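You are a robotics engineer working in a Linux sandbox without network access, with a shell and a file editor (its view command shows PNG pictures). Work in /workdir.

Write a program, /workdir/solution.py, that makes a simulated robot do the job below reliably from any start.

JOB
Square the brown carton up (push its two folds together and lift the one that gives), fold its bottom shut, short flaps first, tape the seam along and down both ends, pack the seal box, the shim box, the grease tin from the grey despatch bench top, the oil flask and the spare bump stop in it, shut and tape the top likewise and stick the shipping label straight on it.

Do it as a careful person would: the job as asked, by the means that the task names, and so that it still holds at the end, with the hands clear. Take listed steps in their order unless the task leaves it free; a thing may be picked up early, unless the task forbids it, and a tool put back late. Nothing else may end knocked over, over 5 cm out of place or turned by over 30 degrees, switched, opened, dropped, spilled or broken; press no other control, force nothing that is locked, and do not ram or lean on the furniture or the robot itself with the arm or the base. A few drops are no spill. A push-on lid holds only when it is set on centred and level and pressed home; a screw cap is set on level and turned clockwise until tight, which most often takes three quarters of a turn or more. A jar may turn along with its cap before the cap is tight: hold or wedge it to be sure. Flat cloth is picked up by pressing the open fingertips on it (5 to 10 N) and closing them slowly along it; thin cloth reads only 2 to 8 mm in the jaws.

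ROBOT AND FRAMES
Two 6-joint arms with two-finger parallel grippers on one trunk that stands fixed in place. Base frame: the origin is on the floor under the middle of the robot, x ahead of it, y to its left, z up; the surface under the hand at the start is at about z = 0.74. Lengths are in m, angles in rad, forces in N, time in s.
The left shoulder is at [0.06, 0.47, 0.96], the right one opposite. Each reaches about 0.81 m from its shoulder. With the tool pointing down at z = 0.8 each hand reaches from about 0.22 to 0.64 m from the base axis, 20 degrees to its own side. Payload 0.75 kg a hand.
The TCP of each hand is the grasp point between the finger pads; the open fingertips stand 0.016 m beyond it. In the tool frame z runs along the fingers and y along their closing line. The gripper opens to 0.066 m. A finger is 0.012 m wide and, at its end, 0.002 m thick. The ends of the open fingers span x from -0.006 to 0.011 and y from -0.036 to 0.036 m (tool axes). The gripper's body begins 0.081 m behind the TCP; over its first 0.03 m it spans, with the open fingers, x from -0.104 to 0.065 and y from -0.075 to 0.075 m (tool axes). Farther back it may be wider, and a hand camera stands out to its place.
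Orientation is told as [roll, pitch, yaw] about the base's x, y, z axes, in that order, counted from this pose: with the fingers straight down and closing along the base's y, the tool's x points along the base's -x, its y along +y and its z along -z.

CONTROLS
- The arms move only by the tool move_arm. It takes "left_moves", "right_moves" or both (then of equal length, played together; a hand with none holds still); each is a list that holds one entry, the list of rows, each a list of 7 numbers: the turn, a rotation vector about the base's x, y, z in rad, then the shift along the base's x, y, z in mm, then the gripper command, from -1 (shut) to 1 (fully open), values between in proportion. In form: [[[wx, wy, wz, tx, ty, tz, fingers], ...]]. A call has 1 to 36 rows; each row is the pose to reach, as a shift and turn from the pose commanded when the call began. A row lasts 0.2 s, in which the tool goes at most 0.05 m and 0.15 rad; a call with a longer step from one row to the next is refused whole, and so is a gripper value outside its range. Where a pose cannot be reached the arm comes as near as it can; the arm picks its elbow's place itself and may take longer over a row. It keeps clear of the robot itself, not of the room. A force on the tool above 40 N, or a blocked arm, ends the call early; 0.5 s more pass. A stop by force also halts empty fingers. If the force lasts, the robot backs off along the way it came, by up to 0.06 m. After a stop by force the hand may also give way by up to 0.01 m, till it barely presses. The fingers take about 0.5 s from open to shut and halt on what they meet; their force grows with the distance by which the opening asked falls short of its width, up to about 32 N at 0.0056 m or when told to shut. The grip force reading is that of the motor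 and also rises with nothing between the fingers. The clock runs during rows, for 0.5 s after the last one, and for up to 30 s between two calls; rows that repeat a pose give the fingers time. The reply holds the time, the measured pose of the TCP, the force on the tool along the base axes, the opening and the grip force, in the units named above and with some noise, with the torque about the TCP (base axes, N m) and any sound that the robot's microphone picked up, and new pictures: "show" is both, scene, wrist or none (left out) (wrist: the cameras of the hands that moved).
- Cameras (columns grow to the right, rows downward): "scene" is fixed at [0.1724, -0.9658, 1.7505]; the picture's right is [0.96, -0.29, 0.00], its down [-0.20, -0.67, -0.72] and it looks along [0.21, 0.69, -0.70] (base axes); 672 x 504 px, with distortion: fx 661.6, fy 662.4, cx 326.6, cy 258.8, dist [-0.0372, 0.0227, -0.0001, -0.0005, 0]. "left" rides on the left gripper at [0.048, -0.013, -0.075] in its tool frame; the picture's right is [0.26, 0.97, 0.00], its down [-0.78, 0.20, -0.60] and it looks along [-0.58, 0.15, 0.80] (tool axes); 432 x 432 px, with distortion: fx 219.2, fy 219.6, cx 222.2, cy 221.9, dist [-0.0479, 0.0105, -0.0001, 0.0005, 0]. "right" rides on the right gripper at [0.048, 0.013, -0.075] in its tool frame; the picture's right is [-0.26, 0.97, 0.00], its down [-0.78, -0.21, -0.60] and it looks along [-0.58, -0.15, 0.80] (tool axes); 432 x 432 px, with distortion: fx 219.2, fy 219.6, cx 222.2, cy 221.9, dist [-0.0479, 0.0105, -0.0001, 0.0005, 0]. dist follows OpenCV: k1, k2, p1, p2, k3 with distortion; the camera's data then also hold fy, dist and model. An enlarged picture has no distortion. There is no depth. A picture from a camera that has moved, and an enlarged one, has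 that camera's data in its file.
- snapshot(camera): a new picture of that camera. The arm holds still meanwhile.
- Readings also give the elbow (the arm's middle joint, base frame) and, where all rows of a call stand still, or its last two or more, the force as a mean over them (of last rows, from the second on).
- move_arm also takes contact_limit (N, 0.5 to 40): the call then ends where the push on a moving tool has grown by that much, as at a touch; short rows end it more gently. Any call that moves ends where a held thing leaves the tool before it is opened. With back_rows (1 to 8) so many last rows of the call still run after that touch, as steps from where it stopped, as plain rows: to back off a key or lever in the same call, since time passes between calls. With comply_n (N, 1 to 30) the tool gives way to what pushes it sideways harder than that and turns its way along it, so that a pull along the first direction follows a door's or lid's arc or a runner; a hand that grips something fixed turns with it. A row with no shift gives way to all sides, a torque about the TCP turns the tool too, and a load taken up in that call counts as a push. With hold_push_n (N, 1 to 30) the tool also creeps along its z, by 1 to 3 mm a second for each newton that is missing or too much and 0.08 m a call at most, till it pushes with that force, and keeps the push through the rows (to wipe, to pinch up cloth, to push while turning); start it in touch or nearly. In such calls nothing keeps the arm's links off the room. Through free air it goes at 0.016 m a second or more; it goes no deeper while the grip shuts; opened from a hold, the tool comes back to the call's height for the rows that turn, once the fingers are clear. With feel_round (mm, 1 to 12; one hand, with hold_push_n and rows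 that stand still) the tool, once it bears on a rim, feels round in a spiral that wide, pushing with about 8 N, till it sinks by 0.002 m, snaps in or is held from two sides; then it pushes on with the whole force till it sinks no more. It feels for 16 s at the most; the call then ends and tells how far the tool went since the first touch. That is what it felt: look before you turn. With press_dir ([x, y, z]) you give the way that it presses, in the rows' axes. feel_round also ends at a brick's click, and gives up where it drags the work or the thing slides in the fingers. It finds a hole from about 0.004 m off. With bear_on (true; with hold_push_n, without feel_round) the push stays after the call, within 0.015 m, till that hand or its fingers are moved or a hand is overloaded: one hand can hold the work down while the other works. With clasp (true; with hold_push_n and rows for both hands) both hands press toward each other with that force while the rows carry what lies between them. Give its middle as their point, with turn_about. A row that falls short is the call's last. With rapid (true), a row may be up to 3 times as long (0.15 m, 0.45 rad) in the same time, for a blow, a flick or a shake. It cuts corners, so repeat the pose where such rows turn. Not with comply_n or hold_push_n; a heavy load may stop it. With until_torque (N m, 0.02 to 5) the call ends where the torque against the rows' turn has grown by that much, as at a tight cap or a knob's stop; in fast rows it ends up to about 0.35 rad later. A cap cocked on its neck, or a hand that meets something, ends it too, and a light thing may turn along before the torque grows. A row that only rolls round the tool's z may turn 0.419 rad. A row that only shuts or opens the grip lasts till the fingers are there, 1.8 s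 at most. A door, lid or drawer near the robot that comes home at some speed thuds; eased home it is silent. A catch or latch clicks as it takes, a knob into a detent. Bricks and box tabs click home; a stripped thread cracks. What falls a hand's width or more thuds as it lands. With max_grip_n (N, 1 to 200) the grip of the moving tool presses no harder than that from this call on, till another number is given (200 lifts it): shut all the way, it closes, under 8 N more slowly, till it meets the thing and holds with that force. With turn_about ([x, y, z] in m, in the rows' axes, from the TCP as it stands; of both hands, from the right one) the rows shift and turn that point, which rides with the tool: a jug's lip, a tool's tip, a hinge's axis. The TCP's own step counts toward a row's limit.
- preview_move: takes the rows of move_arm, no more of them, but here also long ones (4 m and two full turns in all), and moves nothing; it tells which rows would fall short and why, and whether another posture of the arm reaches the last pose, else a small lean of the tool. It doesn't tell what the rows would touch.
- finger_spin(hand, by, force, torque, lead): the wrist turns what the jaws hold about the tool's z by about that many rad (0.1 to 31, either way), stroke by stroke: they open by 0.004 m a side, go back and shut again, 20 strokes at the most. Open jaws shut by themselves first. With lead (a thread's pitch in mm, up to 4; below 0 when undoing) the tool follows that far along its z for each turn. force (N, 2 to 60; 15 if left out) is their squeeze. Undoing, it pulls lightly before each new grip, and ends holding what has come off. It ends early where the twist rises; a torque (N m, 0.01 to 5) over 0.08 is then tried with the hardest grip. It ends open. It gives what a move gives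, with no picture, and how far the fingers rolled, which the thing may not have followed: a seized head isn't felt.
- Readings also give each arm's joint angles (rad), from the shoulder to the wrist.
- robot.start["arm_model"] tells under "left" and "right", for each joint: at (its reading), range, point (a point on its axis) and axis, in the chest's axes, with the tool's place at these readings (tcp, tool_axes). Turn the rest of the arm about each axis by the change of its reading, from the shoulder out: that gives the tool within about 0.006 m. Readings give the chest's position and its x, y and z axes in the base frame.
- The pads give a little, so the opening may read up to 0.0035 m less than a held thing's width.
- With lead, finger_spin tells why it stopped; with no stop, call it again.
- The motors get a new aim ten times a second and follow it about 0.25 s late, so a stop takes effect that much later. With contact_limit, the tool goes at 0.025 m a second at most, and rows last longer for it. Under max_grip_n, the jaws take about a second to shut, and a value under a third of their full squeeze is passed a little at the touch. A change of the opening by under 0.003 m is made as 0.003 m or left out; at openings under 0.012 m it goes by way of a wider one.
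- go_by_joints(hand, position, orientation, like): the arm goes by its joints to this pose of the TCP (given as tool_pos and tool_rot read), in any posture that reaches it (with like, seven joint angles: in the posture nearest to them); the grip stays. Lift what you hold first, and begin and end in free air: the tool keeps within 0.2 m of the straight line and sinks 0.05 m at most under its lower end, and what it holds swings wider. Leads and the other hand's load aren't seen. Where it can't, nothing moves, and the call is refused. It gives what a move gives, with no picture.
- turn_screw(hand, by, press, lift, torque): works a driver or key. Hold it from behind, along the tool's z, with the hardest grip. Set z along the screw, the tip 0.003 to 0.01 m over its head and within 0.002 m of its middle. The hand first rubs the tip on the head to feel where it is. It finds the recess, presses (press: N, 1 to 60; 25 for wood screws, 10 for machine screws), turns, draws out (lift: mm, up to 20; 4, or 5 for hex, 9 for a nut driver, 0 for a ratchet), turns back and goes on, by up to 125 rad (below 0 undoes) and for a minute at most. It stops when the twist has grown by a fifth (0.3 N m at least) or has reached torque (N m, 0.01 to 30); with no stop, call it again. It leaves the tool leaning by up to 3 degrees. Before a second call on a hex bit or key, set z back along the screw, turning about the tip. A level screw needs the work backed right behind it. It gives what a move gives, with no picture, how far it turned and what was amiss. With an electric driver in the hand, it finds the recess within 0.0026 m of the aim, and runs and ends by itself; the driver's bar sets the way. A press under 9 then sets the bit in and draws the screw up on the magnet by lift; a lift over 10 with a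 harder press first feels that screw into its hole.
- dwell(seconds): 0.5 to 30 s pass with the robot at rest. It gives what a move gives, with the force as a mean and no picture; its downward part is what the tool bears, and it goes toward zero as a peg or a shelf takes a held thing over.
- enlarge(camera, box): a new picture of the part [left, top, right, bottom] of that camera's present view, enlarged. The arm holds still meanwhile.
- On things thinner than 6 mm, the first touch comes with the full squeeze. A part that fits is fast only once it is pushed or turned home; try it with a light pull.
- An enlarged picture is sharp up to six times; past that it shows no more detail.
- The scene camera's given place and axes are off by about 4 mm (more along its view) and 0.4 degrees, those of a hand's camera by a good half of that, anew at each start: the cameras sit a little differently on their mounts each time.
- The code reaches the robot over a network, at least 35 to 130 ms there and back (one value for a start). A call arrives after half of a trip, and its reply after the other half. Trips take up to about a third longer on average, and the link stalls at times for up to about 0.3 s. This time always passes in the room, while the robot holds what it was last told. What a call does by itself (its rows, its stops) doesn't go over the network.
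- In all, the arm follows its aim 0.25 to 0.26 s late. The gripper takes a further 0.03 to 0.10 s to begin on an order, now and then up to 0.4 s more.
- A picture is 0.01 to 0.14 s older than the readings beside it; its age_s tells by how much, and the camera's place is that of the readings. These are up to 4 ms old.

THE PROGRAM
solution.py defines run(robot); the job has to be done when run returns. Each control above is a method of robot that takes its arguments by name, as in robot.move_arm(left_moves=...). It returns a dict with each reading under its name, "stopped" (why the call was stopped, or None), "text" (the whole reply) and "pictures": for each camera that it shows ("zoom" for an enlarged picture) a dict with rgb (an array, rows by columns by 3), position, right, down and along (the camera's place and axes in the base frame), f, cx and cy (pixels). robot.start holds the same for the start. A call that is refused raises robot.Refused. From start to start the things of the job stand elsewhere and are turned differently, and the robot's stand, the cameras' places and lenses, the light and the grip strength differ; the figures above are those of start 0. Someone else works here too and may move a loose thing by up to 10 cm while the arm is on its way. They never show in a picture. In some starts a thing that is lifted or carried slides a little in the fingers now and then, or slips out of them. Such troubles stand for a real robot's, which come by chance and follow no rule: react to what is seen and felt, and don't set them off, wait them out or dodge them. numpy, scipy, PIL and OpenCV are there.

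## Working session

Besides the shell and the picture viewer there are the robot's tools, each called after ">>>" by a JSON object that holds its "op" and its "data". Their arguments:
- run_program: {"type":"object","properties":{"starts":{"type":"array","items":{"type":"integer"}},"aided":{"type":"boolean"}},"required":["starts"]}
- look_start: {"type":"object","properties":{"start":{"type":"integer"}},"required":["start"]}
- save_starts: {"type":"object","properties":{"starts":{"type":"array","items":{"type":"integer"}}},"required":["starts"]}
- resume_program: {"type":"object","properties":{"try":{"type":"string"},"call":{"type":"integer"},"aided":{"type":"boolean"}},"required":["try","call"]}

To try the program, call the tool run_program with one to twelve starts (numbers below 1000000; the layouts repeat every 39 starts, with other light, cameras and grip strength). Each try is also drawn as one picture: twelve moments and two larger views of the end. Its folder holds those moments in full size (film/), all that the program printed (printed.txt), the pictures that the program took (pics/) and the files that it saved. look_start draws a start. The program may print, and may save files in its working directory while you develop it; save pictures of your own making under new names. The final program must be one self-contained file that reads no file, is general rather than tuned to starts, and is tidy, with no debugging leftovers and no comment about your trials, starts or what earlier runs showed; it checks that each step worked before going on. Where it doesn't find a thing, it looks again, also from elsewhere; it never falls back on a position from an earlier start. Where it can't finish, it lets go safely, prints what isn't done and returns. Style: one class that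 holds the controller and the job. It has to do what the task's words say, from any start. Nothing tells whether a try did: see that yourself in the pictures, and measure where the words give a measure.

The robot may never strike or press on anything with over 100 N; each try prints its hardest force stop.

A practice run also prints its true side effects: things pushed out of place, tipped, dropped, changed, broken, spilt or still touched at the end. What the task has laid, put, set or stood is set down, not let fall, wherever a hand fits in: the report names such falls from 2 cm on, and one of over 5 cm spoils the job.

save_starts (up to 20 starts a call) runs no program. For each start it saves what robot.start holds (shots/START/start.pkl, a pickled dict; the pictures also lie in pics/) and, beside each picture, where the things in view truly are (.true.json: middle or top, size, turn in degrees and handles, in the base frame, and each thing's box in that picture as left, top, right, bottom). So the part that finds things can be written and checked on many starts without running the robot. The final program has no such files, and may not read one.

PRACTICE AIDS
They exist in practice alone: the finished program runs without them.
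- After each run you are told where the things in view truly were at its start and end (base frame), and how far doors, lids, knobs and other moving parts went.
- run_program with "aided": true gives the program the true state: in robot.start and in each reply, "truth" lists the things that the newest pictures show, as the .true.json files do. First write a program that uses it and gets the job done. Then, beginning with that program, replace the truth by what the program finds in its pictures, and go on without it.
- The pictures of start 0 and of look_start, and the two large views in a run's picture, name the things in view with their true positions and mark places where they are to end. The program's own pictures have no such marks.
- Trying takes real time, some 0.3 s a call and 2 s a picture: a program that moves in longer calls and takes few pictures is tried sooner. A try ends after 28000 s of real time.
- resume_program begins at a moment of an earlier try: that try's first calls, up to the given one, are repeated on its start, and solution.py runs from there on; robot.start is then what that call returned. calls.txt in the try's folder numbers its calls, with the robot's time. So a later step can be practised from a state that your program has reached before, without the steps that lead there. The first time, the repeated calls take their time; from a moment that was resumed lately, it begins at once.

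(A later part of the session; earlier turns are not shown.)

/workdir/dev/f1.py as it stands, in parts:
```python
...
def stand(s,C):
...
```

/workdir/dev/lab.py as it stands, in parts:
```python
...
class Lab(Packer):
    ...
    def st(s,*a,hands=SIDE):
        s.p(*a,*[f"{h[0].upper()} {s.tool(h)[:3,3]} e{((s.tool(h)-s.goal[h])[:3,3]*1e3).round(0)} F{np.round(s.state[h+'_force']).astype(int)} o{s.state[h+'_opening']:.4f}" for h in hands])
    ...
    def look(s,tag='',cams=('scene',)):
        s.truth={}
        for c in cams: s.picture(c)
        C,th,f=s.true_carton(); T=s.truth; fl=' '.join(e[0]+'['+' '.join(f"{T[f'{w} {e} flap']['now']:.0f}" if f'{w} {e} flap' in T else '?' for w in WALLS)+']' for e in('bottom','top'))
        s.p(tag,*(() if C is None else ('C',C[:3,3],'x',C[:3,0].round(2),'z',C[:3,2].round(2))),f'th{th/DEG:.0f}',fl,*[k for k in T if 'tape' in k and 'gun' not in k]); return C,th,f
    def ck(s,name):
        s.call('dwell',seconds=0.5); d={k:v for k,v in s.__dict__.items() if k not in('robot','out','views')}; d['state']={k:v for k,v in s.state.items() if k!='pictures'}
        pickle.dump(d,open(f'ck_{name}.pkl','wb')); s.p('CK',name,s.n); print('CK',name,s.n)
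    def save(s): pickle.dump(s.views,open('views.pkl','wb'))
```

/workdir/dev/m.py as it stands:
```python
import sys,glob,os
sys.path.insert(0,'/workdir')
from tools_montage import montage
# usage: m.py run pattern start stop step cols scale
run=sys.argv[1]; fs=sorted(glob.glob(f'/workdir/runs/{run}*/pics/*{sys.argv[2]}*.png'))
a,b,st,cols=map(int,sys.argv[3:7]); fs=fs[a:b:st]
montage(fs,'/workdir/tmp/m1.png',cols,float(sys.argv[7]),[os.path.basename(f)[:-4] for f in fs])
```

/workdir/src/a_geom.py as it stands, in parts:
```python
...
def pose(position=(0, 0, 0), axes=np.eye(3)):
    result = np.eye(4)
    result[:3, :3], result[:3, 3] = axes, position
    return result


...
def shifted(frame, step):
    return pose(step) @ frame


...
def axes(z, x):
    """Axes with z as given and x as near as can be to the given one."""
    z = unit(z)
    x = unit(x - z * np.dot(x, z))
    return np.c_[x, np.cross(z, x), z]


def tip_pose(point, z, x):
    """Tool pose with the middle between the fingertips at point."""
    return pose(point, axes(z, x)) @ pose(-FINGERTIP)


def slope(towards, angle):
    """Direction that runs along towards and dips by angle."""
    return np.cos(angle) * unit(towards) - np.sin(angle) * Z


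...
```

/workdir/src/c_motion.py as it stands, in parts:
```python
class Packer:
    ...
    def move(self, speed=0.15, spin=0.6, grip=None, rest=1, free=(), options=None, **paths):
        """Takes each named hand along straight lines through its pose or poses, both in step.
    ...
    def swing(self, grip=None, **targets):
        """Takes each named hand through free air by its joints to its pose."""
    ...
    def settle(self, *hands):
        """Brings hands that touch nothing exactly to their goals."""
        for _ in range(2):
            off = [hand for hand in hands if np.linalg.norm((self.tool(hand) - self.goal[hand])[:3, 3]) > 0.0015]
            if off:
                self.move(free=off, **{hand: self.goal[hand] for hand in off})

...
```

```bash
cd /workdir; cat src/a_geom.py src/b_vision.py src/c_motion.py
```

```text
import cv2
import numpy as np
from scipy.ndimage import map_coordinates
from scipy.optimize import least_squares
from scipy.spatial.transform import Rotation

X, Y, Z = np.eye(3)
DEG = np.pi / 180
TABLE = 0.74
SIDE = {"left": 1, "right": -1}
JOINT_LOW = np.array([-3.05, -1.815, 0.035, -3.05, -1.83, -3.05])
JOINT_HIGH = np.array([3.05, 1.22, 3.106, 3.05, 2.199, 3.05])
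TOOL_DOWN = np.diag([-1.0, 1.0, -1.0])
FINGERTIP = np.array([0.0025, 0.0, 0.016])

# Carton: inner length and width, card thickness, and for the long and the short sides the
# crease's distance from the walls' middle and the flap's length.
LENGTH, WIDTH, CARD = 0.24, 0.17, 0.0035
CREASE, FLAP, SLOT = (0.051, 0.047), (0.085, 0.086), 0.004


class Trouble(Exception):
    """A step of the job cannot be finished."""


# ---------------------------------------------------------------- geometry


def rot(vector):
    return cv2.Rodrigues(np.asarray(vector, float))[0]


def rotvec(matrix):
    return Rotation.from_matrix(matrix[:3, :3]).as_rotvec()


def unit(vector):
    return np.asarray(vector, float) / np.linalg.norm(vector)


def wrap(angle, period=2 * np.pi):
    return (angle + period / 2) % period - period / 2


def heading(angle):
    return np.array([np.cos(angle), np.sin(angle), 0.0])


def bearing(vector):
    return np.arctan2(vector[1], vector[0])


def pose(position=(0, 0, 0), axes=np.eye(3)):
    result = np.eye(4)
    result[:3, :3], result[:3, 3] = axes, position
    return result


def inverse(frame):
    return pose(-frame[:3, :3].T @ frame[:3, 3], frame[:3, :3].T)


def apply(frame, points):
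    return np.asarray(points, float) @ frame[:3, :3].T + frame[:3, 3]


def shifted(frame, step):
    return pose(step) @ frame


def turned(frame, vector, about):
    return pose(about - rot(vector) @ about, rot(vector)) @ frame


def nudged(frame, change):
    """The frame shifted by change[:3] and turned in its place by change[3:]."""
    return pose(frame[:3, 3] + change[:3], rot(change[3:]) @ frame[:3, :3])


def difference(start, end):
    return np.r_[end[:3, 3] - start[:3, 3], rotvec(end[:3, :3] @ start[:3, :3].T)]


def blend(start, end, share):
    return nudged(start, difference(start, end) * share)


def axes(z, x):
    """Axes with z as given and x as near as can be to the given one."""
    z = unit(z)
    x = unit(x - z * np.dot(x, z))
    return np.c_[x, np.cross(z, x), z]


def tip_pose(point, z, x):
    """Tool pose with the middle between the fingertips at point."""
    return pose(point, axes(z, x)) @ pose(-FINGERTIP)


def slope(towards, angle):
    """Direction that runs along towards and dips by angle."""
    return np.cos(angle) * unit(towards) - np.sin(angle) * Z


# ---------------------------------------------------------------- arms


def shoulder(hand):
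    return np.array([0.06, 0.47 * SIDE[hand], 0.96])


def chain(hand, joints):
    """Tool pose, elbow and wrist for the six joint angles."""
    turn = -SIDE[hand] * Z
    upper = rot(turn * joints[0]) @ rot(Y * joints[1])
    fore = upper @ rot(Y * joints[2])
    tool = fore @ rot(turn * joints[3]) @ rot(Y * joints[4]) @ rot(turn * joints[5])
    elbow = shoulder(hand) + upper @ [0.06, 0, 0.3]
    wrist = elbow + 0.3 * fore[:, 2]
    return pose(wrist + 0.2 * tool[:, 2], tool), elbow, wrist


def forward(hand, joints):
    return chain(hand, joints)[0]


def joints_for(hand, frame, near, any_posture=False):
    """Joint angles for a tool pose and their margin to the arm's limits (below 0: out of reach).

    They follow on from near; with any_posture the wrist may also be rolled round to stay in range.
    """
    sign = -SIDE[hand]
    wrist = frame[:3, 3] - 0.2 * frame[:3, 2] - shoulder(hand)
    upper, crook, reach = np.hypot(0.06, 0.3), np.arctan2(0.06, 0.3), np.linalg.norm(wrist)
    bend = np.arccos(np.clip((reach**2 - upper**2 - 0.09) / (0.6 * upper), -1, 1))
    lean = np.arctan2(np.hypot(*wrist[:2]), wrist[2]) - np.arctan2(0.3 * np.sin(bend), upper + 0.3 * np.cos(bend))
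    rest = (rot(Z * bearing(wrist)) @ rot(Y * (lean + bend))).T @ frame[:3, :3]
    options = []
    for flip in (1, -1):
        joints = np.array([sign * bearing(wrist), lean - crook, bend + crook, sign * bearing(flip * rest[:, 2]),
                           flip * np.arccos(np.clip(rest[2, 2], -1, 1)), sign * bearing(flip * rest[2] * [-1, 1, 0])])
        if not any_posture:
            joints[[3, 5]] = near[[3, 5]] + wrap(joints[[3, 5]] - near[[3, 5]])
        margin = min((joints - JOINT_LOW).min(), (JOINT_HIGH - joints).min())
        cost = np.abs(joints - near)[3:] @ [1, 1, 0.5] + any_posture * 10 * max(0, 0.3 - margin)
        options.append((cost, joints, min(margin, 10 * (0.603 - reach))))
    return min(options, key=lambda option: option[0])[1:]


# ---------------------------------------------------------------- carton


def carton_panels(frame, corner=np.pi / 2, flaps=np.zeros(8)):
    """Middles, axes and half sizes of the four walls, the four upper and the four lower flaps.

    The frame lies in the middle of the walls, x along the long ones and z along the creases between
    them. Each group runs -y, +x, +y, -x. Corner is the angle between the walls, 0 when flat.
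    """
    across = np.array([np.cos(corner), np.sin(corner), 0.0])
    middles, turns, halves = np.zeros((12, 3)), np.zeros((12, 3, 3)), np.zeros((12, 3))
    for i in range(4):
        sign, short = (1 if i < 2 else -1), i % 2
        along, size = (sign * across, WIDTH) if short else (sign * X, LENGTH)
        foot = sign * X * LENGTH / 2 if short else -sign * across * WIDTH / 2
        out = np.array([along[1], -along[0], 0.0])
        middles[i], turns[i], halves[i] = foot + out * CARD / 2, [along, Z, out], [size / 2, CREASE[short], CARD / 2]
        for k, up in ((4 + i, Z), (8 + i, -Z)):
            cos, sin = np.cos(flaps[k - 4]), np.sin(flaps[k - 4])
            run, face = cos * up - sin * out, cos * out + sin * up
            middles[k] = foot + up * CREASE[short] + run * FLAP[short] / 2 + face * CARD / 2
            turns[k], halves[k] = [along, run, face], [size / 2 - SLOT, FLAP[short] / 2, CARD / 2]
    return apply(frame, middles), turns @ frame[:3, :3].T, halves
def arm_foot(hand, errors):
    return shifted(turned(np.eye(4), errors[6:9], shoulder(hand)), errors[9:12])


def true_pose(hand, errors, reading, joints):
    """True tool pose for a reading. Errors: six joint offsets, the arm's turn and shift, its camera's."""
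    return arm_foot(hand, errors) @ forward(hand, joints + errors[:6]) @ inverse(forward(hand, joints)) @ reading


def camera_pose(view):
    left, _, right = np.linalg.svd(np.array([view["right"], view["down"], view["along"]], float).T)
    return pose(view["position"], left @ right)
class Packer:
    """Moves the two arms, looks through the cameras and does the job."""

    def __init__(self, robot):
        self.robot = robot
        self.state = dict(robot.start)
        self.errors = {hand: np.zeros(18) for hand in SIDE}
        self.command = {hand: self.reading(hand) for hand in SIDE}
        self.goal = dict(self.command)
        self.sag = {hand: np.zeros(6) for hand in SIDE}
        self.grip = {hand: 1.0 for hand in SIDE}
        self.mount = {hand: inverse(self.reading(hand)) @ camera_pose(robot.start["pictures"][hand]) for hand in SIDE}

    # ------------------------------------------------------------ readings

    def call(self, name, **arguments):
        reply = getattr(self.robot, name)(**arguments)
        self.state.update(reply)
        return reply

    def reading(self, hand):
        turn = Rotation.from_euler("xyz", self.state[hand + "_tool_rot"]).as_matrix()
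        return pose(self.state[hand + "_tool_pos"], turn @ TOOL_DOWN)

    def joints(self, hand):
        return np.delete(self.state[hand + "_joint angles"], 2)

    def tool(self, hand):
        """Where the tool truly is."""
        return true_pose(hand, self.errors[hand], self.reading(hand), self.joints(hand))

    def solve(self, hand, frame, near, any_posture=False):
        """Joint readings at which the tool is truly at frame, and their margin."""
        errors = self.errors[hand]
        joints, margin = joints_for(hand, inverse(arm_foot(hand, errors)) @ frame, near, any_posture)
        return joints - errors[:6], margin

    # ------------------------------------------------------------ moving

    def play(self, rows, grip, **options):
        """Sends the arms through rows of joint angles. Tells whether they got through."""
        self.grip.update(grip or {})
        frames = {hand: [forward(hand, joints) for joints in rows[hand]] for hand in rows}
        for first in range(0, len(next(iter(rows.values()))), 36):
            moves = {}
            for hand in rows:
                steps = [difference(self.command[hand], frame) for frame in frames[hand][first:first + 36]]
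                moves[hand + "_moves"] = [[np.r_[step[3:], 1000 * step[:3], self.grip[hand]].tolist() for step in steps]]
            reply = self.call("move_arm", **moves, **options)
            for hand in rows:
                self.command[hand] = frames[hand][first:first + 36][-1]
            if reply["stopped"]:
                for hand in SIDE:
                    self.command[hand], self.goal[hand] = self.reading(hand), self.tool(hand)
                return False
        return True

    def move(self, speed=0.15, spin=0.6, grip=None, rest=1, free=(), options=None, **paths):
        """Takes each named hand along straight lines through its pose or poses, both in step.

        The hands in free touch nothing at the end, so they tell how far their arms sag.
        """
        paths = {hand: [path] if isinstance(path, np.ndarray) else list(path) for hand, path in paths.items()}
        legs = max([1] + [len(path) for path in paths.values()])
        for hand in grip or {}:
            paths.setdefault(hand, [self.goal[hand]] * legs)
        times, routes, rows = np.full(legs, 1e-3), {}, {}
        for hand, path in paths.items():
            now = true_pose(hand, self.errors[hand], self.command[hand], self.joints(hand))
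            routes[hand] = [now] + [nudged(frame, self.sag[hand]) for frame in path]
            steps = np.array([difference(a, b) for a, b in zip(routes[hand], routes[hand][1:])])
            times = np.max([times, np.linalg.norm(steps[:, :3], axis=1) / speed,
                            np.linalg.norm(steps[:, 3:], axis=1) / spin], axis=0)
        clock = np.linspace(0, times.sum(), int(times.sum() / 0.2) + 2)[1:]
        marks = np.r_[np.interp(clock, np.r_[0, np.cumsum(times)], np.arange(legs + 1)), [legs] * rest]
        for hand, route in routes.items():
            joints, rows[hand] = self.joints(hand), []
            for mark in marks:
                leg = min(int(mark), legs - 1)
                joints, margin = self.solve(hand, blend(route[leg], route[leg + 1], mark - leg), joints)
                if margin < -0.1:
                    raise Trouble(f"the {hand} arm cannot reach {route[leg + 1][:3, 3].round(2)}")
                rows[hand].append(joints)
        self.goal.update({hand: path[-1] for hand, path in paths.items()})
        done = self.play(rows, grip, **(options or {}))
        if done:
            self.learn_sag(free)
        return done

    def swing(self, grip=None, **targets):
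        """Takes each named hand through free air by its joints to its pose."""
        ends, count = {}, 1
        for hand, frame in targets.items():
            start = joints_for(hand, self.command[hand], self.joints(hand))[0]
            end, margin = self.solve(hand, nudged(frame, self.sag[hand]), start, any_posture=True)
            if margin < -0.1:
                raise Trouble(f"the {hand} arm cannot reach {frame[:3, 3].round(2)}")
            way = [forward(hand, joints) for joints in np.linspace(start, end, 11)]
            steps = np.array([difference(a, b) for a, b in zip(way, way[1:])])
            count = max(count, 10 * np.linalg.norm(steps[:, :3], axis=1).max() / 0.045,
                        10 * np.linalg.norm(steps[:, 3:], axis=1).max() / 0.14, np.abs(end - start).max() / 0.2)
            ends[hand] = start, end
        self.goal.update(targets)
        rows = {hand: [*np.linspace(start, end, int(count) + 2)[1:], end] for hand, (start, end) in ends.items()}
        if not self.play(rows, grip):
            raise Trouble("an arm met something on its way")
        self.learn_sag(targets)

    def learn_sag(self, hands):
        for hand in hands:
            change = self.sag[hand] + 0.8 * difference(self.tool(hand), self.goal[hand])
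            self.sag[hand] = np.clip(change, -np.repeat([0.03, 0.12], 3), np.repeat([0.03, 0.12], 3))

    def settle(self, *hands):
        """Brings hands that touch nothing exactly to their goals."""
        for _ in range(2):
            off = [hand for hand in hands if np.linalg.norm((self.tool(hand) - self.goal[hand])[:3, 3]) > 0.0015]
            if off:
                self.move(free=off, **{hand: self.goal[hand] for hand in off})

    def back_off(self, hand, distance):
        return self.goal[hand] @ pose(-distance * Z)

    # ------------------------------------------------------------ looking

    def picture(self, camera, box=None):
        """A picture with its camera's name and the readings that it was taken at."""
        if box is None:
            reply = self.call("snapshot", camera=camera)
        else:
            reply = self.call("enlarge", camera=camera, box=[int(edge) for edge in box])
        view = dict(next(iter(reply["pictures"].values())), camera=camera)
        if camera in SIDE:
            view.update(reading=self.reading(camera), joints=self.joints(camera))
        return view
```

```bash
cd /workdir; cat dev/lab.py dev/dry.py dev/f1.py dev/f2.py dev/e3.py; cat mk.sh res.sh
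```

```text
"""dev wrapper round src/*: logging, truth, checkpoints"""
import glob,pickle,os,sys,json,time
for _f in sorted(glob.glob('/workdir/src/*.py')):
    if os.path.basename(_f)[0] in 'ab': exec(compile(open(_f).read(),_f,'exec'))
_fs=[f for f in sorted(glob.glob('/workdir/src/*.py')) if os.path.basename(f)[0] not in 'abz']
open('/workdir/tmp/_cls.py','w').write(''.join(open(f).read() for f in _fs)); exec(compile(open('/workdir/tmp/_cls.py').read(),'/workdir/tmp/_cls.py','exec'))
np.set_printoptions(precision=3,suppress=True,linewidth=200)
WALLS=('front','right','back','left')
class Lab(Packer):
    def __init__(s,robot,start=None,resume=None):
        s.robot=robot; s.out=open('log.txt','w'); s.views=[]
        if resume:
            s.__dict__.update(pickle.load(open(glob.glob(f'/workdir/runs/{resume[0]}*/ck_{resume[1]}.pkl')[0],'rb'))); s.state.update(robot.start); return
        super().__init__(robot); s.n=0; s.truth={}; s.true_flaps=np.zeros(8); s.take(robot.start)
        if start is not None: s.errors=pickle.load(open('/workdir/dev/cal.pkl','rb'))[start]; s.goal={h:s.tool(h) for h in SIDE}
    def p(s,*a): print(f'[{s.n} {s.state.get("time_s"):.0f}]',*a,file=s.out,flush=True)
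    def take(s,r):
        for t in r.get('truth',[]) or []: s.truth[t['name'].replace('brown carton ','').replace('brown ','')]=t
    def call(s,name,**k):
        r=super().call(name,**k); s.n+=1; s.take(r)
        ex=[l[:200] for l in r['text'].split('\n') if not l.startswith(('time_s','left_','right_','chest','left joints','right joints','taken','stops so')) and name!='enlarge']
        if ex: s.p('text',ex)
        return r
    def picture(s,camera,box=None):
        v=super().picture(camera,box); v['n']=s.n; v['truth']=dict(s.truth); s.views.append(v); return v
    def st(s,*a,hands=SIDE):
        s.p(*a,*[f"{h[0].upper()} {s.tool(h)[:3,3]} e{((s.tool(h)-s.goal[h])[:3,3]*1e3).round(0)} F{np.round(s.state[h+'_force']).astype(int)} o{s.state[h+'_opening']:.4f}" for h in hands])
    def true_carton(s):
        """frame with z to the bottom flaps, corner angle, flaps (bottom, top)"""
        T=s.truth; th=[T[w]['now'] if w!='back wall' else 180-T[w]['now'] for w in('left wall','right wall','back wall') if w in T]; th=np.mean(th)*DEG if th else np.pi/2
        names=['carton','right wall','back wall','left wall']+[f'{w} {e} flap' for e in('bottom','top') for w in WALLS]
        for k,n in enumerate(names[4:]):
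            if n in T: s.true_flaps[k]=T[n]['now']*DEG
        M=carton_panels(np.eye(4),th,s.true_flaps)[0]; K=[k for k,n in enumerate(names) if n in T]
        if len(K)<3: return None,th,s.true_flaps
        A=M[K]; B=np.array([T[names[k]]['centre'] for k in K]); R=Rotation.align_vectors(B-B.mean(0),A-A.mean(0))[0].as_matrix()
        return pose(B.mean(0)-R@A.mean(0),R),th,s.true_flaps.copy()
    def look(s,tag='',cams=('scene',)):
        s.truth={}
        for c in cams: s.picture(c)
        C,th,f=s.true_carton(); T=s.truth; fl=' '.join(e[0]+'['+' '.join(f"{T[f'{w} {e} flap']['now']:.0f}" if f'{w} {e} flap' in T else '?' for w in WALLS)+']' for e in('bottom','top'))
        s.p(tag,*(() if C is None else ('C',C[:3,3],'x',C[:3,0].round(2),'z',C[:3,2].round(2))),f'th{th/DEG:.0f}',fl,*[k for k in T if 'tape' in k and 'gun' not in k]); return C,th,f
    def ck(s,name):
        s.call('dwell',seconds=0.5); d={k:v for k,v in s.__dict__.items() if k not in('robot','out','views')}; d['state']={k:v for k,v in s.state.items() if k!='pictures'}
        pickle.dump(d,open(f'ck_{name}.pkl','wb')); s.p('CK',name,s.n); print('CK',name,s.n)
    def save(s): pickle.dump(s.views,open('views.pkl','wb'))
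"""dry run: python3 dry.py eN [run ck | start]  - kinematics only"""
import sys,glob,importlib; sys.dont_write_bytecode=True
from mot import *
class Fake:
    class Refused(Exception): pass
    def __init__(s,r,truth=()):
        s.start=r; s.r={k:v for k,v in r.items() if k!='pictures'}; s.truth=list(truth); s.pic=pickle.load(open('/workdir/shots/21/start.pkl','rb'))['pictures']
        s.q={h:np.delete(r[h+'_joint angles'],2) for h in SIDE}; s.cmd={h:fk(h,s.q[h]) for h in SIDE}
    def out(s,**k):
        for h in SIDE:
            T=fk(h,s.q[h]); s.r[h+'_tool_pos']=T[:3,3]; s.r[h+'_tool_rot']=to_rpy(T); s.r[h+'_joint angles']=np.insert(s.q[h],2,0)
        return dict(s.r,stopped=None,text='taken',truth=s.truth,**k)
    def move_arm(s,**k):
        for h in SIDE:
            if h+'_moves' in k:
                rows=np.array(k[h+'_moves'][0]); assert len(rows)<=36; T0=s.cmd[h]; P=T0
                for r in rows:
                    T=pose(T0[:3,3]+r[3:6]/1e3,rot(r[:3])@T0[:3,:3]); q,m=ik(h,T,s.q[h])
                    if m<0 or np.abs(q-s.q[h]).max()>.7: print('DRY',h,'margin',round(m,2),q,T[:3,3])
                    if np.linalg.norm((T-P)[:3,3])>.05 or np.linalg.norm(rvec(T[:3,:3]@P[:3,:3].T))>.15: print('DRY step too long')
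                    s.q[h]=q; P=T
                s.cmd[h]=T; s.r['time_s']=round(s.r['time_s']+(len(rows)*.2+.6)/sum(x.endswith('moves') for x in k),1)
        return s.out()
    def dwell(s,seconds): return s.out()
    def snapshot(s,camera): return s.out(pictures={camera:s.pic[camera]})
    def enlarge(s,camera,box): return s.out(pictures={'zoom':s.pic[camera]})
if __name__=='__main__':
    os.chdir('/workdir/tmp')
    if len(sys.argv)>3:
        d=pickle.load(open(glob.glob(f'/workdir/runs/{sys.argv[2]}*/ck_{sys.argv[3]}.pkl')[0],'rb')); f=Fake(d['state'],d['truth'].values()); f.cmd=dict(d['command'])
    else: f=Fake(pickle.load(open(f'/workdir/shots/{sys.argv[2]}/start.pkl','rb')),json.load(open(f'/workdir/shots/{sys.argv[2]}/pics/000_scene.true.json'))['things'])
    importlib.import_module(sys.argv[1]).run(f); print('dry ok',f.r['time_s'])
from lab import *
def square(s,F):
    """F: frame at the left fold on the table, x to the right fold"""
    def stop(x,z): return F@tip_pose([x,0,z],slope(X,45*DEG),-Z)
    def hook(corner,push=0.,lift=0.,slide=0.):
        dip=np.interp(corner,[65*DEG,88*DEG],[75*DEG,93*DEG]); R=axes(slope(-X,dip),-Y)
        top=np.array([LENGTH+WIDTH*np.cos(corner)-0.066-push+slide,0,2*CARD+WIDTH*np.sin(corner)+lift])
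        inner=np.cross(R[:,2],Y)*np.sign(np.cross(R[:,2],Y)[0])*-0.033
        return F@pose(top-inner,R)@pose(-FINGERTIP)
    flat=2*DEG
    s.swing(left=shifted(stop(-0.014,0.005),Z*.1),right=hook(flat,-0.014,0.1))
    s.move(left=stop(-0.014,0.02),right=hook(flat,-0.014,0.02),free=SIDE); s.settle(*SIDE); s.st('pre')
    s.move(left=stop(-0.014,0.002),right=hook(flat,-0.014,0.003),speed=.05); s.st('down'); s.look()
    s.move(left=stop(0.006,0.002),right=hook(flat,0.014,0.005),speed=.03); s.st('push'); s.look()
    def arc(a,b,n=8,**k):
        T=np.linspace(a,b,n)[1:]*DEG
        return [hook(t,np.interp(t/DEG,[10,40,70,85],[.014,.008,.008,.004]),np.interp(t/DEG,[30,55,80],[.005,.002,-.014])) for t in T]
    s.move(right=arc(2,20),speed=.04); s.st(); s.look('20')
    s.move(right=arc(20,55),speed=.08); s.st(); s.look('55')
    s.move(right=arc(55,90),speed=.08); s.st(); s.look('90')
    s.move(left=[stop(-.03,.015),stop(-.06,.1),stop(-.12,.2)],free=['left'])
    s.move(right=arc(90,115),speed=.08); s.st(); s.look('115')
    slide=WIDTH*(np.cos(115*DEG)-np.cos(137*DEG))
    s.move(right=hook(137*DEG,.004,-.004,slide),speed=.05,rest=4); s.st(); s.look('137')
    s.move(right=[hook(t*DEG,.004,np.interp(t,[90,137],[.012,-.004]),slide) for t in np.linspace(137,90,8)[1:]],speed=.08); s.st(); s.look('up')
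    s.move(right=shifted(s.goal['right'],[0,-.05,.06]),free=['right']); return s.look('free')
def stand(s,C):
    mid=C[:3,3]; long=unit(C[:3,0]*[1,1,0]); tilt=25*DEG
    def hold(h,gap): 
        out=-SIDE[h]*long; return tip_pose(mid+out*(LENGTH/2+CARD+gap),slope(-out,tilt),-Z)
    s.swing(**{h:shifted(hold(h,.05),Z*.08) for h in SIDE}); s.move(**{h:hold(h,.015) for h in SIDE},free=SIDE); s.settle(*SIDE)
    s.move(**{h:hold(h,-.010) for h in SIDE},speed=.04); s.st('clasp'); s.look()
    rel={h:inverse(C)@s.goal[h] for h in SIDE}
    def at(a,extra=0):
        P=turned(C,-long*a,mid); P[2,3]=TABLE+(WIDTH/2+CARD)*np.cos(a)+(CREASE[0]+FLAP[0])*np.sin(a)+extra; return P
    way=[at(0,.025)]+[at(a*DEG,.025) for a in(15,30,45)]
    s.move(**{h:[P@rel[h] for P in way] for h in SIDE},speed=.08); s.st(); s.look('45')
    way=[at(a*DEG,.025) for a in(60,75,90)]
    s.move(**{h:[P@rel[h] for P in way] for h in SIDE},speed=.08); s.st(); s.look('90')
    s.move(**{h:at(90*DEG,-.001)@rel[h] for h in SIDE},speed=.04); s.st(); s.look('down')
    s.move(**{h:[shifted(s.goal[h],-SIDE[h]*long*.03),shifted(s.goal[h],-SIDE[h]*long*.06+Z*.1)] for h in SIDE},speed=.08,free=SIDE); return s.look('stood')
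def run(robot):
    s=Lab(robot,21)
    C,th,f=square(s,pose([0.37,0.055,TABLE],rot(-Z*np.pi/2))); s.ck('squared')
    if th<60*DEG: C=pose([.37,-.12,.829],axes(-X,-Y))
    stand(s,C); s.ck('stood'); s.save()
from lab import *
def run(robot):
    s=Lab(robot,21); F=pose([0.37,0.055,TABLE],rot(-Z*np.pi/2))
    def stop(x,z,e): return F@tip_pose([x-.006*np.sin(e),0,z+.006*np.cos(e)],slope(X,e),X)
    def hook(x,z,e):
        R=axes(slope(-X,e),-Y); outer=np.array([np.sin(e),0,-np.cos(e)])*.033
        return F@pose(np.array([LENGTH+WIDTH+x,0,z])-outer,R)@pose(-FINGERTIP)
    def poke(x,z,e): return F@tip_pose([LENGTH+WIDTH+x+.006*np.sin(e),0,z-.006*np.cos(e)],slope(-X,e),-Z)
    first=True
    for eL,fn,zR,eR in((85,hook,.001,72),(70,hook,.001,72),(60,hook,.001,72),(70,hook,.008,68),(60,hook,.008,68),(70,poke,.009,45)):
        eL*=DEG; eR*=DEG; s.p('---',eL/DEG,fn.__name__,zR)
        s.swing(left=stop(-.012,.06,eL),right=fn(.012,.07,eR))
        s.move(left=stop(-.012,.015,eL),right=fn(.012,zR+.012,eR),free=SIDE); s.settle(*SIDE)
        s.move(left=stop(-.012,-.001,eL),right=fn(.012,zR,eR),speed=.04,free=['right']*(zR>.005)); s.settle(*['right']*(zR>.005))
        s.move(left=stop(.003,-.001,eL),right=fn(-.004,zR,eR),speed=.03); s.st()
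        for push in(.008,.014,.02,.026):
            ok=s.move(left=stop(push,-.001,eL),right=fn(-push,zR+.03,eR),speed=.03); s.st(); C,th,f=s.look(str(push))
            if th>4*DEG or not ok: break
        s.move(left=stop(.003,0,eL),right=fn(-.004,zR+.002,eR),speed=.04)
        s.move(left=[stop(-.012,.004,eL),stop(-.012,.06,eL)],right=[fn(.012,zR+.004,eR),fn(.012,.07,eR)],speed=.1,free=SIDE); C,th,f=s.look('after')
        c=s.truth.get('carton')
        if c: R=rot(Z*c['yaw']*DEG); F=pose(np.r_[c['centre'][:2],TABLE]-R[:,0]*.12,R)
        if th>4*DEG: break
from mot import *
def run(robot):
    s=Mot(robot); s.begin(21)
    C=pose([0.37,-0.065,0.74],rz(D(-90)))
    def tip(p,z,x):  # fingertip pose in carton frame
        R=frame(z,x=np.array(x,float)); return C@pose(np.array(p)-R@[0.002,0,0.016],R)
    a=D(45)
    zl=np.array([np.cos(a),0,-np.sin(a)]); zr=zl*[-1,1,1]
    L=tip([-0.13,0,0.006],zl,-Z); Rr=tip([0.305,0,0.006],zr,-Z)
    s.go('left',shift(L,Z*.12)); s.go('right',shift(Rr,Z*.12))
    s.move(left=shift(L,Z*.02),right=shift(Rr,Z*.02),hold=1); s.settle(left=shift(L,Z*.02),right=shift(Rr,Z*.02)); s.st()
    s.move(left=shift(s.aim('left'),-Z*.02),right=shift(s.aim('right'),-Z*.02),v=.05,hold=1); s.st(); s.look('down',('scene','left','right'))
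    s.move(right=tip([0.280,0,0.006],zr,-Z),v=.03,hold=1); s.st(); s.look('pushed',('scene','right'))
    def arc(th): 
        r=np.interp(th,[0,D(30)],[0.157,0.145]); return tip([0.12+r*np.cos(th)+0.008*np.sin(th),0,0.004+r*np.sin(th)-0.004*np.cos(th)+0.002],zr,-Z)
    last=2
    for th in (10,30,60,90):
        s.move(right=[arc(D(t)) for t in np.arange(last+2,th+1,2)],v=.05,hold=1); last=th; s.st(); s.look(f'th{th}',('scene','right'))
    s.ck('sq90')
    s.move(right=[arc(D(t)) for t in np.arange(88,39,-2)],v=.05,hold=1); s.st(); s.look(f'back',('scene','right'))
    s.move(right=[arc(D(t)) for t in np.arange(42,116,2)],v=.08,hold=1); s.st(); s.look(f'115',('scene','right'))
    s.move(right=[arc(D(t)) for t in np.arange(112,39,-2)],v=.08,hold=1); s.st(); s.look(f'back',('scene','right'))
    s.call('dwell',seconds=5); s.look('later',('scene','right'))
    s.save()
#!/bin/bash
printf "import sys\nsys.dont_write_bytecode=True\nsys.path.insert(0,'/workdir/dev')\nfrom $1 import run\n" > /workdir/solution.py
#!/bin/bash
# res.sh pattern start stop step cols scale
cd /workdir; R=$(ls -d runs/* | sort -V | tail -1); cut -c1-230 $R/log.txt | grep -v 'stops so far' | tail -${N:-60}; [ -n "$1" ] && python3 dev/m.py $(basename $R) "$@"; true
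```

```bash
cd /workdir; cat > dev/f3.py <<'EOF'
from lab import *
import f1
def pop(s,F,eL=72*DEG,eR=40*DEG):
    def stop(x,z,e=eL): return F@tip_pose([x-.006*np.sin(e),0,z+.006*np.cos(e)],slope(X,e),X)
    def poke(x,z): return F@tip_pose([LENGTH+WIDTH+x+.006*np.sin(eR),0,z+.006*np.cos(eR)],slope(-X,eR),-Z)
    s.swing(left=stop(-.012,.08),right=poke(.012,.08))
    s.move(left=stop(-.012,.012),right=poke(.012,.012),free=SIDE); s.settle(*SIDE)
    s.move(left=stop(-.012,-.004),right=poke(.012,-.003),speed=.04); s.st('down')
    s.move(left=stop(.010,-.004),right=poke(-.014,-.002),speed=.03); s.st('push'); s.look()
    for t in(6,12,20,30,45,55):
        t*=DEG; push=np.interp(t/DEG,[0,30,55],[.018,.018,.010])
        ok=s.move(left=stop(.010,-.004),right=poke(WIDTH*(np.cos(t)-1)-push,WIDTH*np.sin(t)-.002),speed=.05); s.st(); C,th,f=s.look(f'{t/DEG:.0f}')
    s.move(right=[poke(WIDTH*(np.cos(t)-1)-.005,WIDTH*np.sin(t)) for t in np.array([45,35,25,15])*DEG],speed=.1); s.st(); s.look('back')
    s.move(right=poke(.025,.06),speed=.1,free=['right'])
    return s.look('released')
def square(s,F,th):
    def stop(x,z,e=45*DEG): return F@tip_pose([x-.006*np.sin(e),0,z+.006*np.cos(e)],slope(X,e),X)
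    def hook(corner,push=0.,lift=0.,slide=0.):
        dip=np.interp(corner,[50*DEG,88*DEG],[62*DEG,80*DEG]); R=axes(slope(-X,dip),-Y)
        top=np.array([LENGTH+WIDTH*np.cos(corner)-0.066/np.sin(dip)-push+slide,0,2*CARD+WIDTH*np.sin(corner)+lift])
        inner=np.cross(R[:,2],Y)*np.sign(np.cross(R[:,2],Y)[0])*-0.033
        return F@pose(top-inner,R)@pose(-FINGERTIP)
    s.move(left=stop(-.02,.1,60*DEG),right=shifted(s.goal['right'],Z*.1),free=SIDE)
    def stop(x,z,e=42*DEG): return F@tip_pose([x-.006*np.sin(e),0,z+.006*np.cos(e)],slope(X,e),-Z)
    s.swing(left=stop(-.02,.1),right=hook(th,-.02,.06))
    s.move(left=stop(-.015,.012),right=hook(th,-.02,.01),free=SIDE); s.settle(*SIDE)
    s.move(left=[stop(-.015,-.002),stop(.004,-.002)],right=[hook(th,-.02,0),hook(th,.012,0)],speed=.05); s.st('hooked'); s.look()
    def arc(a,b,n=8,**k):
        T=np.linspace(a,b,n)[1:]*DEG
        return [hook(t,np.interp(t/DEG,[10,40,70,85],[.014,.010,.008,.004]),np.interp(t/DEG,[30,55,80],[.005,.002,-.014])) for t in T]
    s.move(right=arc(th/DEG,55),speed=.08); s.st(); s.look('55')
    s.move(right=arc(55,90),speed=.08); s.st(); s.look('90')
    s.move(left=[stop(-.03,.015),stop(-.06,.1),stop(-.12,.2)],free=['left'])
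    s.move(right=arc(90,115),speed=.08); s.st(); s.look('115')
    slide=0
    s.move(right=[hook(t*DEG,.004,-.010) for t in(122,130,137)],speed=.05,rest=4); s.st(); s.look('137')
    s.move(right=[hook(t*DEG,.004,np.interp(t,[90,137],[.012,-.004]),slide) for t in np.linspace(137,90,8)[1:]],speed=.08); s.st(); s.look('up')
    s.move(right=shifted(s.goal['right'],[0,-.05,.06]),free=['right']); return s.look('free')
def frame(s,F):
    c=s.truth.get('carton')
    if c: R=rot(Z*c['yaw']*DEG); F=pose(np.r_[c['centre'][:2],TABLE]-R[:,0]*.12,R)
    return F
def run(robot):
    s=Lab(robot,21); F=pose([0.37,0.055,TABLE],rot(-Z*np.pi/2))
    C,th,f=pop(s,F); s.ck('popped')
    if th<5*DEG and 'Fake' not in str(robot): return
    C,th,f=square(s,frame(s,F),max(th,15*DEG)); s.ck('squared')
    if th<60*DEG: C=pose([.37,-.12,.829],axes(-X,-Y))
    f1.stand(s,C); s.ck('stood'); s.save()
EOF
cd dev; python3 dry.py f3 21; cd ..; ./mk.sh f3
```

```text
CK popped 22
CK squared 41
CK stood 54
dry ok 62.8
```

>>> {"op": "run_program", "data": {"starts": [21], "aided": true}}

```text
start 21: the program ran to its end; ended at 75 s after 60 calls; force stops 3, the hardest at 53 N; side effects: none; picture: runs/024_start21/film.png
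truly, at the start (base frame, m): brown carton middle [0.37, -0.065, 0.742], turned -90.0 degrees; seal box middle [0.255, 0.235, 0.756], turned -87.0 degrees; brown carton inside top [0.325, -0.065, 0.828], turned -90.0 degrees; shim box middle [0.565, 0.08, 0.751], turned 93.0 degrees; grease tin middle [0.33, 0.135, 0.753], turned -80.0 degrees; oil flask middle [0.34, 0.243, 0.755], turned -93.0 degrees; spare bump stop middle [0.433, 0.264, 0.76], turned -16.0 degrees; shipping label middle [0.525, 0.195, 0.815], turned -90.0 degrees; brown carton left wall middle [0.37, -0.03, 0.749], turned to 2.0 degrees (shut 90.0, open 0.0); brown carton left bottom flap middle [0.28, -0.03, 0.749], turned to 0.0 degrees (shut 90.0, open 0.0); brown carton front bottom flap middle [0.276, -0.065, 0.742], turned to 0.0 degrees (shut 90.0, open 0.0); brown carton left top flap middle [0.46, -0.03, 0.749], turned to 0.0 degrees (shut 90.0, open 0.0); brown carton front top flap middle [0.464, -0.065, 0.742], turned to 0.0 degrees (shut 90.0, open 0.0); brown carton back wall middle [0.37, -0.235, 0.752], turned to 178.0 degrees (shut 90.0, open 0.0); brown carton back bottom flap middle [0.276, -0.235, 0.752], turned to 0.0 degrees (shut 90.0, open 0.0); brown carton back top flap middle [0.464, -0.235, 0.752], turned to 0.0 degrees (shut 90.0, open 0.0)
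truly, at the end (base frame, m): brown carton middle [0.378, -0.071, 0.742], turned -89.0 degrees; seal box middle [0.255, 0.235, 0.756], turned -87.0 degrees; brown carton inside top [0.333, -0.072, 0.828], turned -89.0 degrees; shim box middle [0.565, 0.08, 0.751], turned 93.0 degrees; grease tin middle [0.33, 0.137, 0.753], turned -80.0 degrees; oil flask middle [0.34, 0.243, 0.755], turned -93.0 degrees; spare bump stop middle [0.433, 0.264, 0.76], turned -16.0 degrees; shipping label middle [0.525, 0.195, 0.815], turned -90.0 degrees; brown carton back wall middle [0.382, -0.241, 0.758], turned to 175.7 degrees (shut 90.0, open 0.0); brown carton right wall middle [0.383, -0.276, 0.748], turned to 4.3 degrees (shut 90.0, open 0.0); brown carton left wall middle [0.377, -0.036, 0.752], turned to 4.3 degrees (shut 90.0, open 0.0); brown carton back bottom flap middle [0.288, -0.243, 0.758], turned to -0.0 degrees (shut 90.0, open 0.0); brown carton right bottom flap middle [0.293, -0.278, 0.748], turned to -0.0 degrees (shut 90.0, open 0.0); brown carton back top flap middle [0.476, -0.238, 0.758], turned to -0.0 degrees (shut 90.0, open 0.0); brown carton left top flap middle [0.467, -0.034, 0.752], turned to 0.0 degrees (shut 90.0, open 0.0); brown carton left bottom flap middle [0.287, -0.038, 0.752], turned to 0.0 degrees (shut 90.0, open 0.0)
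truly, parts that move: brown carton left wall turns from 90 (shut) to 0 (open) degrees: 2 at the start, 2 to 48.7 on the way, 4.3 at the end; brown carton left bottom flap turns from 90 (shut) to 0 (open) degrees: 0 at the start, 0 to 0 on the way, 0 at the end; brown carton front bottom flap turns from 90 (shut) to 0 (open) degrees: 0 at the start, 0 to 0.1 on the way, 0.1 at the end; brown carton left top flap turns from 90 (shut) to 0 (open) degrees: 0 at the start, 0 to 0 on the way, 0 at the end; brown carton front top flap turns from 90 (shut) to 0 (open) degrees: 0 at the start, 0 to 0 on the way, 0 at the end; brown carton back wall turns from 90 (shut) to 0 (open) degrees: 178 at the start, 131.3 to 178 on the way, 175.7 at the end; brown carton back bottom flap turns from 90 (shut) to 0 (open) degrees: 0 at the start, 0 to 0 on the way, -0 at the end; brown carton back top flap turns from 90 (shut) to 0 (open) degrees: 0 at the start, 0 to 0 on the way, -0 at the end
CK popped 24
CK squared 45
CK stood 60
```

```bash
cd /workdir; N=70 ./res.sh
```

```text
[5 9] text ['stopped in row 3 (right hand): the force on the tool passed its limit at 41 N (the readings are from after the stop); the commanded pose is now the measured one']
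[5 9] down L [0.368 0.083 0.759] e[0. 0. 0.] F[-1  0 -5] o0.0661 R [ 0.375 -0.38   0.773] e[0. 0. 0.] F[ 2 -1 -4] o0.0661
[6 11] text ['stopped in row 8 (right hand): the force on the tool passed its limit at 53 N (the readings are from after the stop); the commanded pose is now the measured one']
[6 11] push L [0.376 0.062 0.761] e[0. 0. 0.] F[ 6 -4  2] o0.0661 R [ 0.376 -0.372  0.758] e[0. 0. 0.] F[-2  0  4] o0.0655
[7 11]  C [ 0.37  -0.15   0.747] x [-0.01 -1.    0.  ] z [-1.    0.01  0.  ] th2 b[? ? ? 0] t[0 -0 0 0]
[8 12] L [0.377 0.062 0.76 ] e[7. 4. 8.] F[-9 16 18] o0.0661 R [ 0.376 -0.372  0.758] e[  6. -21. -15.] F[ -4 -12   9] o0.0655
[9 12] 6 C [ 0.371 -0.15   0.747] x [-0.02 -1.    0.  ] z [-1.    0.02 -0.  ] th2 b[? ? ? 0] t[0 -0 0 0]
[10 14] L [0.377 0.062 0.76 ] e[7. 4. 8.] F[-4 13 20] o0.0661 R [ 0.377 -0.372  0.768] e[  7. -24. -22.] F[  5 -11  -8] o0.0658
[11 14] 12 C [ 0.371 -0.15   0.752] x [-0.01 -1.    0.02] z [-1.    0.01  0.  ] th2 b[? ? ? 0] t[0 -0 0 0]
[12 15] L [0.378 0.062 0.76 ] e[8. 4. 8.] F[-6 14 20] o0.0661 R [ 0.38  -0.371  0.791] e[ 10. -30. -22.] F[  5 -15  -8] o0.0658
[13 15] 20 C [ 0.373 -0.149  0.763] x [-0.01 -1.    0.08] z [-1.    0.01  0.  ] th2 b[? ? ? 0] t[0 -0 ? 0]
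[14 17] L [0.378 0.063 0.76 ] e[8. 5. 8.] F[-5 14 21] o0.0661 R [ 0.384 -0.368  0.817] e[ 14. -39. -23.] F[  5 -20  -4] o0.0655
[15 17] 30 C [ 0.376 -0.147  0.776] x [ 0.   -0.99  0.14] z [-1. -0.  0.] th2 b[? ? ? 0] t[0 -0 ? 0]
[16 19] text ['stopped in row 6 (right hand): the force on the tool passed its limit at 40 N (the readings are from after the stop); the commanded pose is now the measured one']
[16 19] L [0.381 0.065 0.762] e[0. 0. 0.] F[ 2 -1  2] o0.0661 R [ 0.382 -0.341  0.855] e[0. 0. 0.] F[-2 -3  2] o0.0661
[17 19] 45 C [ 0.377 -0.134  0.795] x [-0.01 -1.    0.02] z [-1.    0.01  0.  ] th34 b[? ? ? -0] t[0 -0 -0 -0]
[18 21] L [0.382 0.066 0.761] e[12.  8.  9.] F[-8 19 24] o0.0661 R [ 0.382 -0.316  0.878] e[ 12. -29. -16.] F[ -2 -18  10] o0.0658
[19 21] 55 C [ 0.377 -0.121  0.808] x [-0.01 -1.   -0.  ] z [-1.    0.01 -0.  ] th49 b[0 ? ? -0] t[0 -0 -0 -0]
[20 23] L [0.382 0.062 0.761] e[12.  4.  8.] F[-6 13 15] o0.0661 R [ 0.369 -0.368  0.785] e[ -1. -10. -16.] F[-5 -5  6] o0.0658
[21 23] back C [ 0.377 -0.148  0.76 ] x [-0.01 -1.    0.  ] z [-1.    0.01 -0.  ] th11 b[? ? -0 -0] t[0 -0 ? -0]
[23 25] released C [ 0.381 -0.153  0.756] x [ 0.01 -1.    0.  ] z [-1.   -0.01 -0.  ] th8 b[0 ? ? -0] t[0 ? ? -0]
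[24 26] CK popped 24
[30 38] hooked L [0.382 0.063 0.758] e[5. 2. 3.] F[-5  5  8] o0.0661 R [ 0.384 -0.305  0.788] e[-2. -2. -1.] F[-5 -3  4] o0.0661
[31 38]  C [ 0.38  -0.154  0.751] x [ 0.03 -1.   -0.02] z [-1.   -0.03 -0.  ] th4 b[? -0 -0 ?] t[? -0 -0 -0]
[32 40] L [0.381 0.061 0.758] e[ 3. -0.  2.] F[-3  5  6] o0.0661 R [ 0.383 -0.243  0.876] e[ -3.  -2. -13.] F[ 0  0 -6] o0.0661
[33 40] 55 C [ 0.38  -0.156  0.751] x [ 0.02 -1.   -0.02] z [-1.   -0.02  0.  ] th4 b[? ? -0 -0] t[0 ? -0 -0]
[34 42] L [0.381 0.061 0.758] e[ 3. -1.  2.] F[-4  4  6] o0.0661 R [ 0.385 -0.155  0.907] e[ 1. -2. -6.] F[-8 -6 -1] o0.0661
[35 42] 90 C [ 0.38  -0.156  0.751] x [ 0.02 -1.   -0.02] z [-1.   -0.02 -0.  ] th4 b[0 ? -0 -0] t[0 ? -0 -0]
[37 47] L [0.379 0.183 0.95 ] e[ 4. -2. -7.] F[ 4 -2 -4] o0.0661 R [ 0.383 -0.083  0.892] e[ 0. -2. -5.] F[-8 -8  0] o0.0661
[38 47] 115 C [ 0.38  -0.156  0.75 ] x [ 0.02 -1.   -0.  ] z [-1.   -0.02 -0.  ] th4 b[0 ? -0 0] t[0 ? -0 0]
[39 50] L [0.379 0.183 0.951] e[ 3. -2. -6.] F[ 4 -1 -3] o0.0661 R [ 0.381 -0.034  0.857] e[-1. -5. -6.] F[-7 -9  1] o0.0661
[40 50] 137 C [ 0.38  -0.156  0.75 ] x [ 0.02 -1.   -0.  ] z [-1.   -0.02 -0.  ] th4 b[0 ? ? 0] t[0 ? -0 0]
[41 53] L [0.379 0.183 0.952] e[ 3. -2. -5.] F[ 3 -2 -4] o0.0661 R [ 0.385 -0.152  0.927] e[  1.   1. -12.] F[10  8 -1] o0.0661
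[42 53] up C [ 0.38  -0.156  0.75 ] x [ 0.02 -1.   -0.  ] z [-1.   -0.02 -0.  ] th4 b[0 ? -0 ?] t[0 ? -0 0]
[44 54] free C [ 0.38  -0.156  0.75 ] x [ 0.02 -1.   -0.  ] z [-1.   -0.02 -0.  ] th4 b[? -0 -0 ?] t[? -0 -0 ?]
[45 55] CK squared 45
[50 65] clasp L [0.371 0.007 0.837] e[ 1.  0. -1.] F[-5  7  5] o0.0661 R [ 0.37  -0.247  0.837] e[-0. -0. -1.] F[-5 -1  4] o0.0661
[51 65]  C [ 0.38  -0.156  0.75 ] x [ 0.02 -1.   -0.  ] z [-1.   -0.02 -0.  ] th4 b[? -0 -0 0] t[? ? -0 0]
[52 67] L [0.379 0.006 0.929] e[ 2. -1. -1.] F[-8  4  3] o0.0661 R [ 0.378 -0.245  0.929] e[ 2.  2. -2.] F[-7  0  2] o0.0661
[53 67] 45 C [ 0.38  -0.156  0.75 ] x [ 0.02 -1.   -0.  ] z [-1.   -0.02 -0.  ] th4 b[? -0 -0 0] t[? ? -0 0]
[54 70] L [0.381 0.005 0.9  ] e[ 2. -2. -1.] F[-7  6  4] o0.0661 R [ 0.378 -0.246  0.899] e[-1.  1. -2.] F[-7  0  4] o0.0661
[55 70] 90 C [ 0.38  -0.156  0.75 ] x [ 0.02 -1.   -0.  ] z [-1.   -0.02 -0.  ] th4 b[? -0 -0 0] t[? ? -0 0]
[56 71] L [0.381 0.005 0.873] e[ 2. -2. -2.] F[-8  5  6] o0.0661 R [ 0.38  -0.245  0.875] e[ 1.  2. -0.] F[-7  0  5] o0.0661
[57 71] down C [ 0.38  -0.156  0.75 ] x [ 0.02 -1.   -0.  ] z [-1.   -0.02 -0.  ] th4 b[? -0 -0 0] t[? ? -0 0]
[59 74] stood C [ 0.38  -0.156  0.75 ] x [ 0.02 -1.   -0.  ] z [-1.   -0.02 -0.  ] th4 b[? -0 -0 0] t[? ? -0 0]
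[60 75] CK stood 60
```

```bash
cd /workdir
cat > dev/f3.py <<'EOF'
from lab import *
import f1
def stop_(F,x,z,e): return F@tip_pose([x-.006*np.sin(e),0,z+.006*np.cos(e)],slope(X,e),X)
def pop(s,F,eL=70*DEG,eR=42*DEG):
    def stop(x,z,e=eL): return stop_(F,x,z,e)
    def poke(x,z): return F@tip_pose([LENGTH+WIDTH+x+.006*np.sin(eR),0,z+.006*np.cos(eR)],slope(-X,eR),-Z)
    s.swing(left=stop(-.012,.08),right=poke(.012,.08))
    s.move(left=stop(-.012,.012),right=poke(.012,.012),free=SIDE); s.settle(*SIDE)
    s.move(left=stop(-.012,-.003),right=poke(.012,-.001),speed=.012); s.st('down')
    s.move(left=stop(.012,-.002),right=poke(-.016,.001),speed=.03); s.st('push'); s.look()
    for t in(6,12,20,30,45,60,78):
        t*=DEG; push=np.interp(t/DEG,[0,12,30,80],[.018,.026,.026,.02]); e=np.interp(t/DEG,[30,70],[eL,51*DEG])
        ok=s.move(left=stop(.012,-.002,e),right=poke(WIDTH*(np.cos(t)-1)-push,WIDTH*np.sin(t)-.002),speed=.05); s.st(); C,th,f=s.look(f'{t/DEG:.0f}')
    s.move(right=[poke(WIDTH*(np.cos(t)-1)-.002,WIDTH*np.sin(t)) for t in np.array([70,60,50,40,33])*DEG],speed=.1); s.st(); s.look('back')
    s.move(right=shifted(s.goal['right'],F[:3,:3]@[.04,0,.02]),speed=.1,free=['right'])
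    return s.look('released')
def square(s,F,th):
    def stop(x,z,e=51*DEG): return stop_(F,x,z,e)
    def hook(corner,push=0.,lift=0.):
        dip=68*DEG; R=axes(slope(-X,dip),-Y)
        top=np.array([LENGTH+WIDTH*np.cos(corner)-0.066/np.sin(dip)-push,0,2*CARD+WIDTH*np.sin(corner)+lift])
        inner=np.cross(R[:,2],Y)*np.sign(np.cross(R[:,2],Y)[0])*-0.033
        return F@pose(top-inner,R)@pose(-FINGERTIP)
    s.move(right=shifted(s.goal['right'],Z*.07),free=['right'])
    s.swing(right=hook(th,-.02,.06))
    s.move(right=[hook(th,-.02,0),hook(th,.008,0)],speed=.08); s.st('hooked'); s.look()
    def arc(a,b,n=8,**k):
        T=np.linspace(a,b,n)[1:]*DEG
        return [hook(t,np.interp(t/DEG,[40,70,85,110,137],[.010,.018,.018,.012,0]),np.interp(t/DEG,[30,70,92,110,137],[.005,.002,-.026,-.026,-.012])) for t in T]
    s.move(right=arc(th/DEG,70),speed=.08); s.st(); s.look('70')
    s.move(right=arc(70,94),speed=.05); s.st(); s.look('94'); s.ck('94')
    s.move(left=stop(-.012,.003),right=arc(94,100,2),speed=.03); s.st(); s.look('100')
    s.move(left=[stop(-.03,.015),stop(-.07,.08),stop(-.14,.18)],free=['left']); s.st(); s.look('alone')
    s.move(right=arc(100,115),speed=.05); s.st(); s.look('115')
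    s.move(right=arc(115,137),speed=.05,rest=4); s.st(); s.look('137')
    s.move(right=[hook(t*DEG,.0,np.interp(t,[90,137],[.012,-.004])) for t in np.linspace(137,90,8)[1:]],speed=.08); s.st(); s.look('up')
    s.move(right=shifted(s.goal['right'],[0,-.05,.06]),free=['right']); return s.look('free')
def frame(s,F):
    c=s.truth.get('carton')
    if c: R=rot(Z*c['yaw']*DEG); F=pose(np.r_[c['centre'][:2],TABLE]-R[:,0]*.12,R)
    return F
def run(robot):
    s=Lab(robot,21); F=pose([0.37,0.055,TABLE],rot(-Z*np.pi/2)); dry='Fake' in str(robot)
    C,th,f=pop(s,F); s.ck('popped')
    if th<15*DEG and not dry: return
    C,th,f=square(s,frame(s,F),max(th,15*DEG)); s.ck('squared')
    if th<70*DEG:
        if not dry: return
        C=pose([.37,-.12,.829],axes(-X,-Y))
    f1.stand(s,C); s.ck('stood'); s.save()
EOF
cd dev; python3 dry.py f3 21; cd ..; ./mk.sh f3
```

```text
CK popped 24
CK 94 33
CK squared 46
CK stood 59
dry ok 66.8
```

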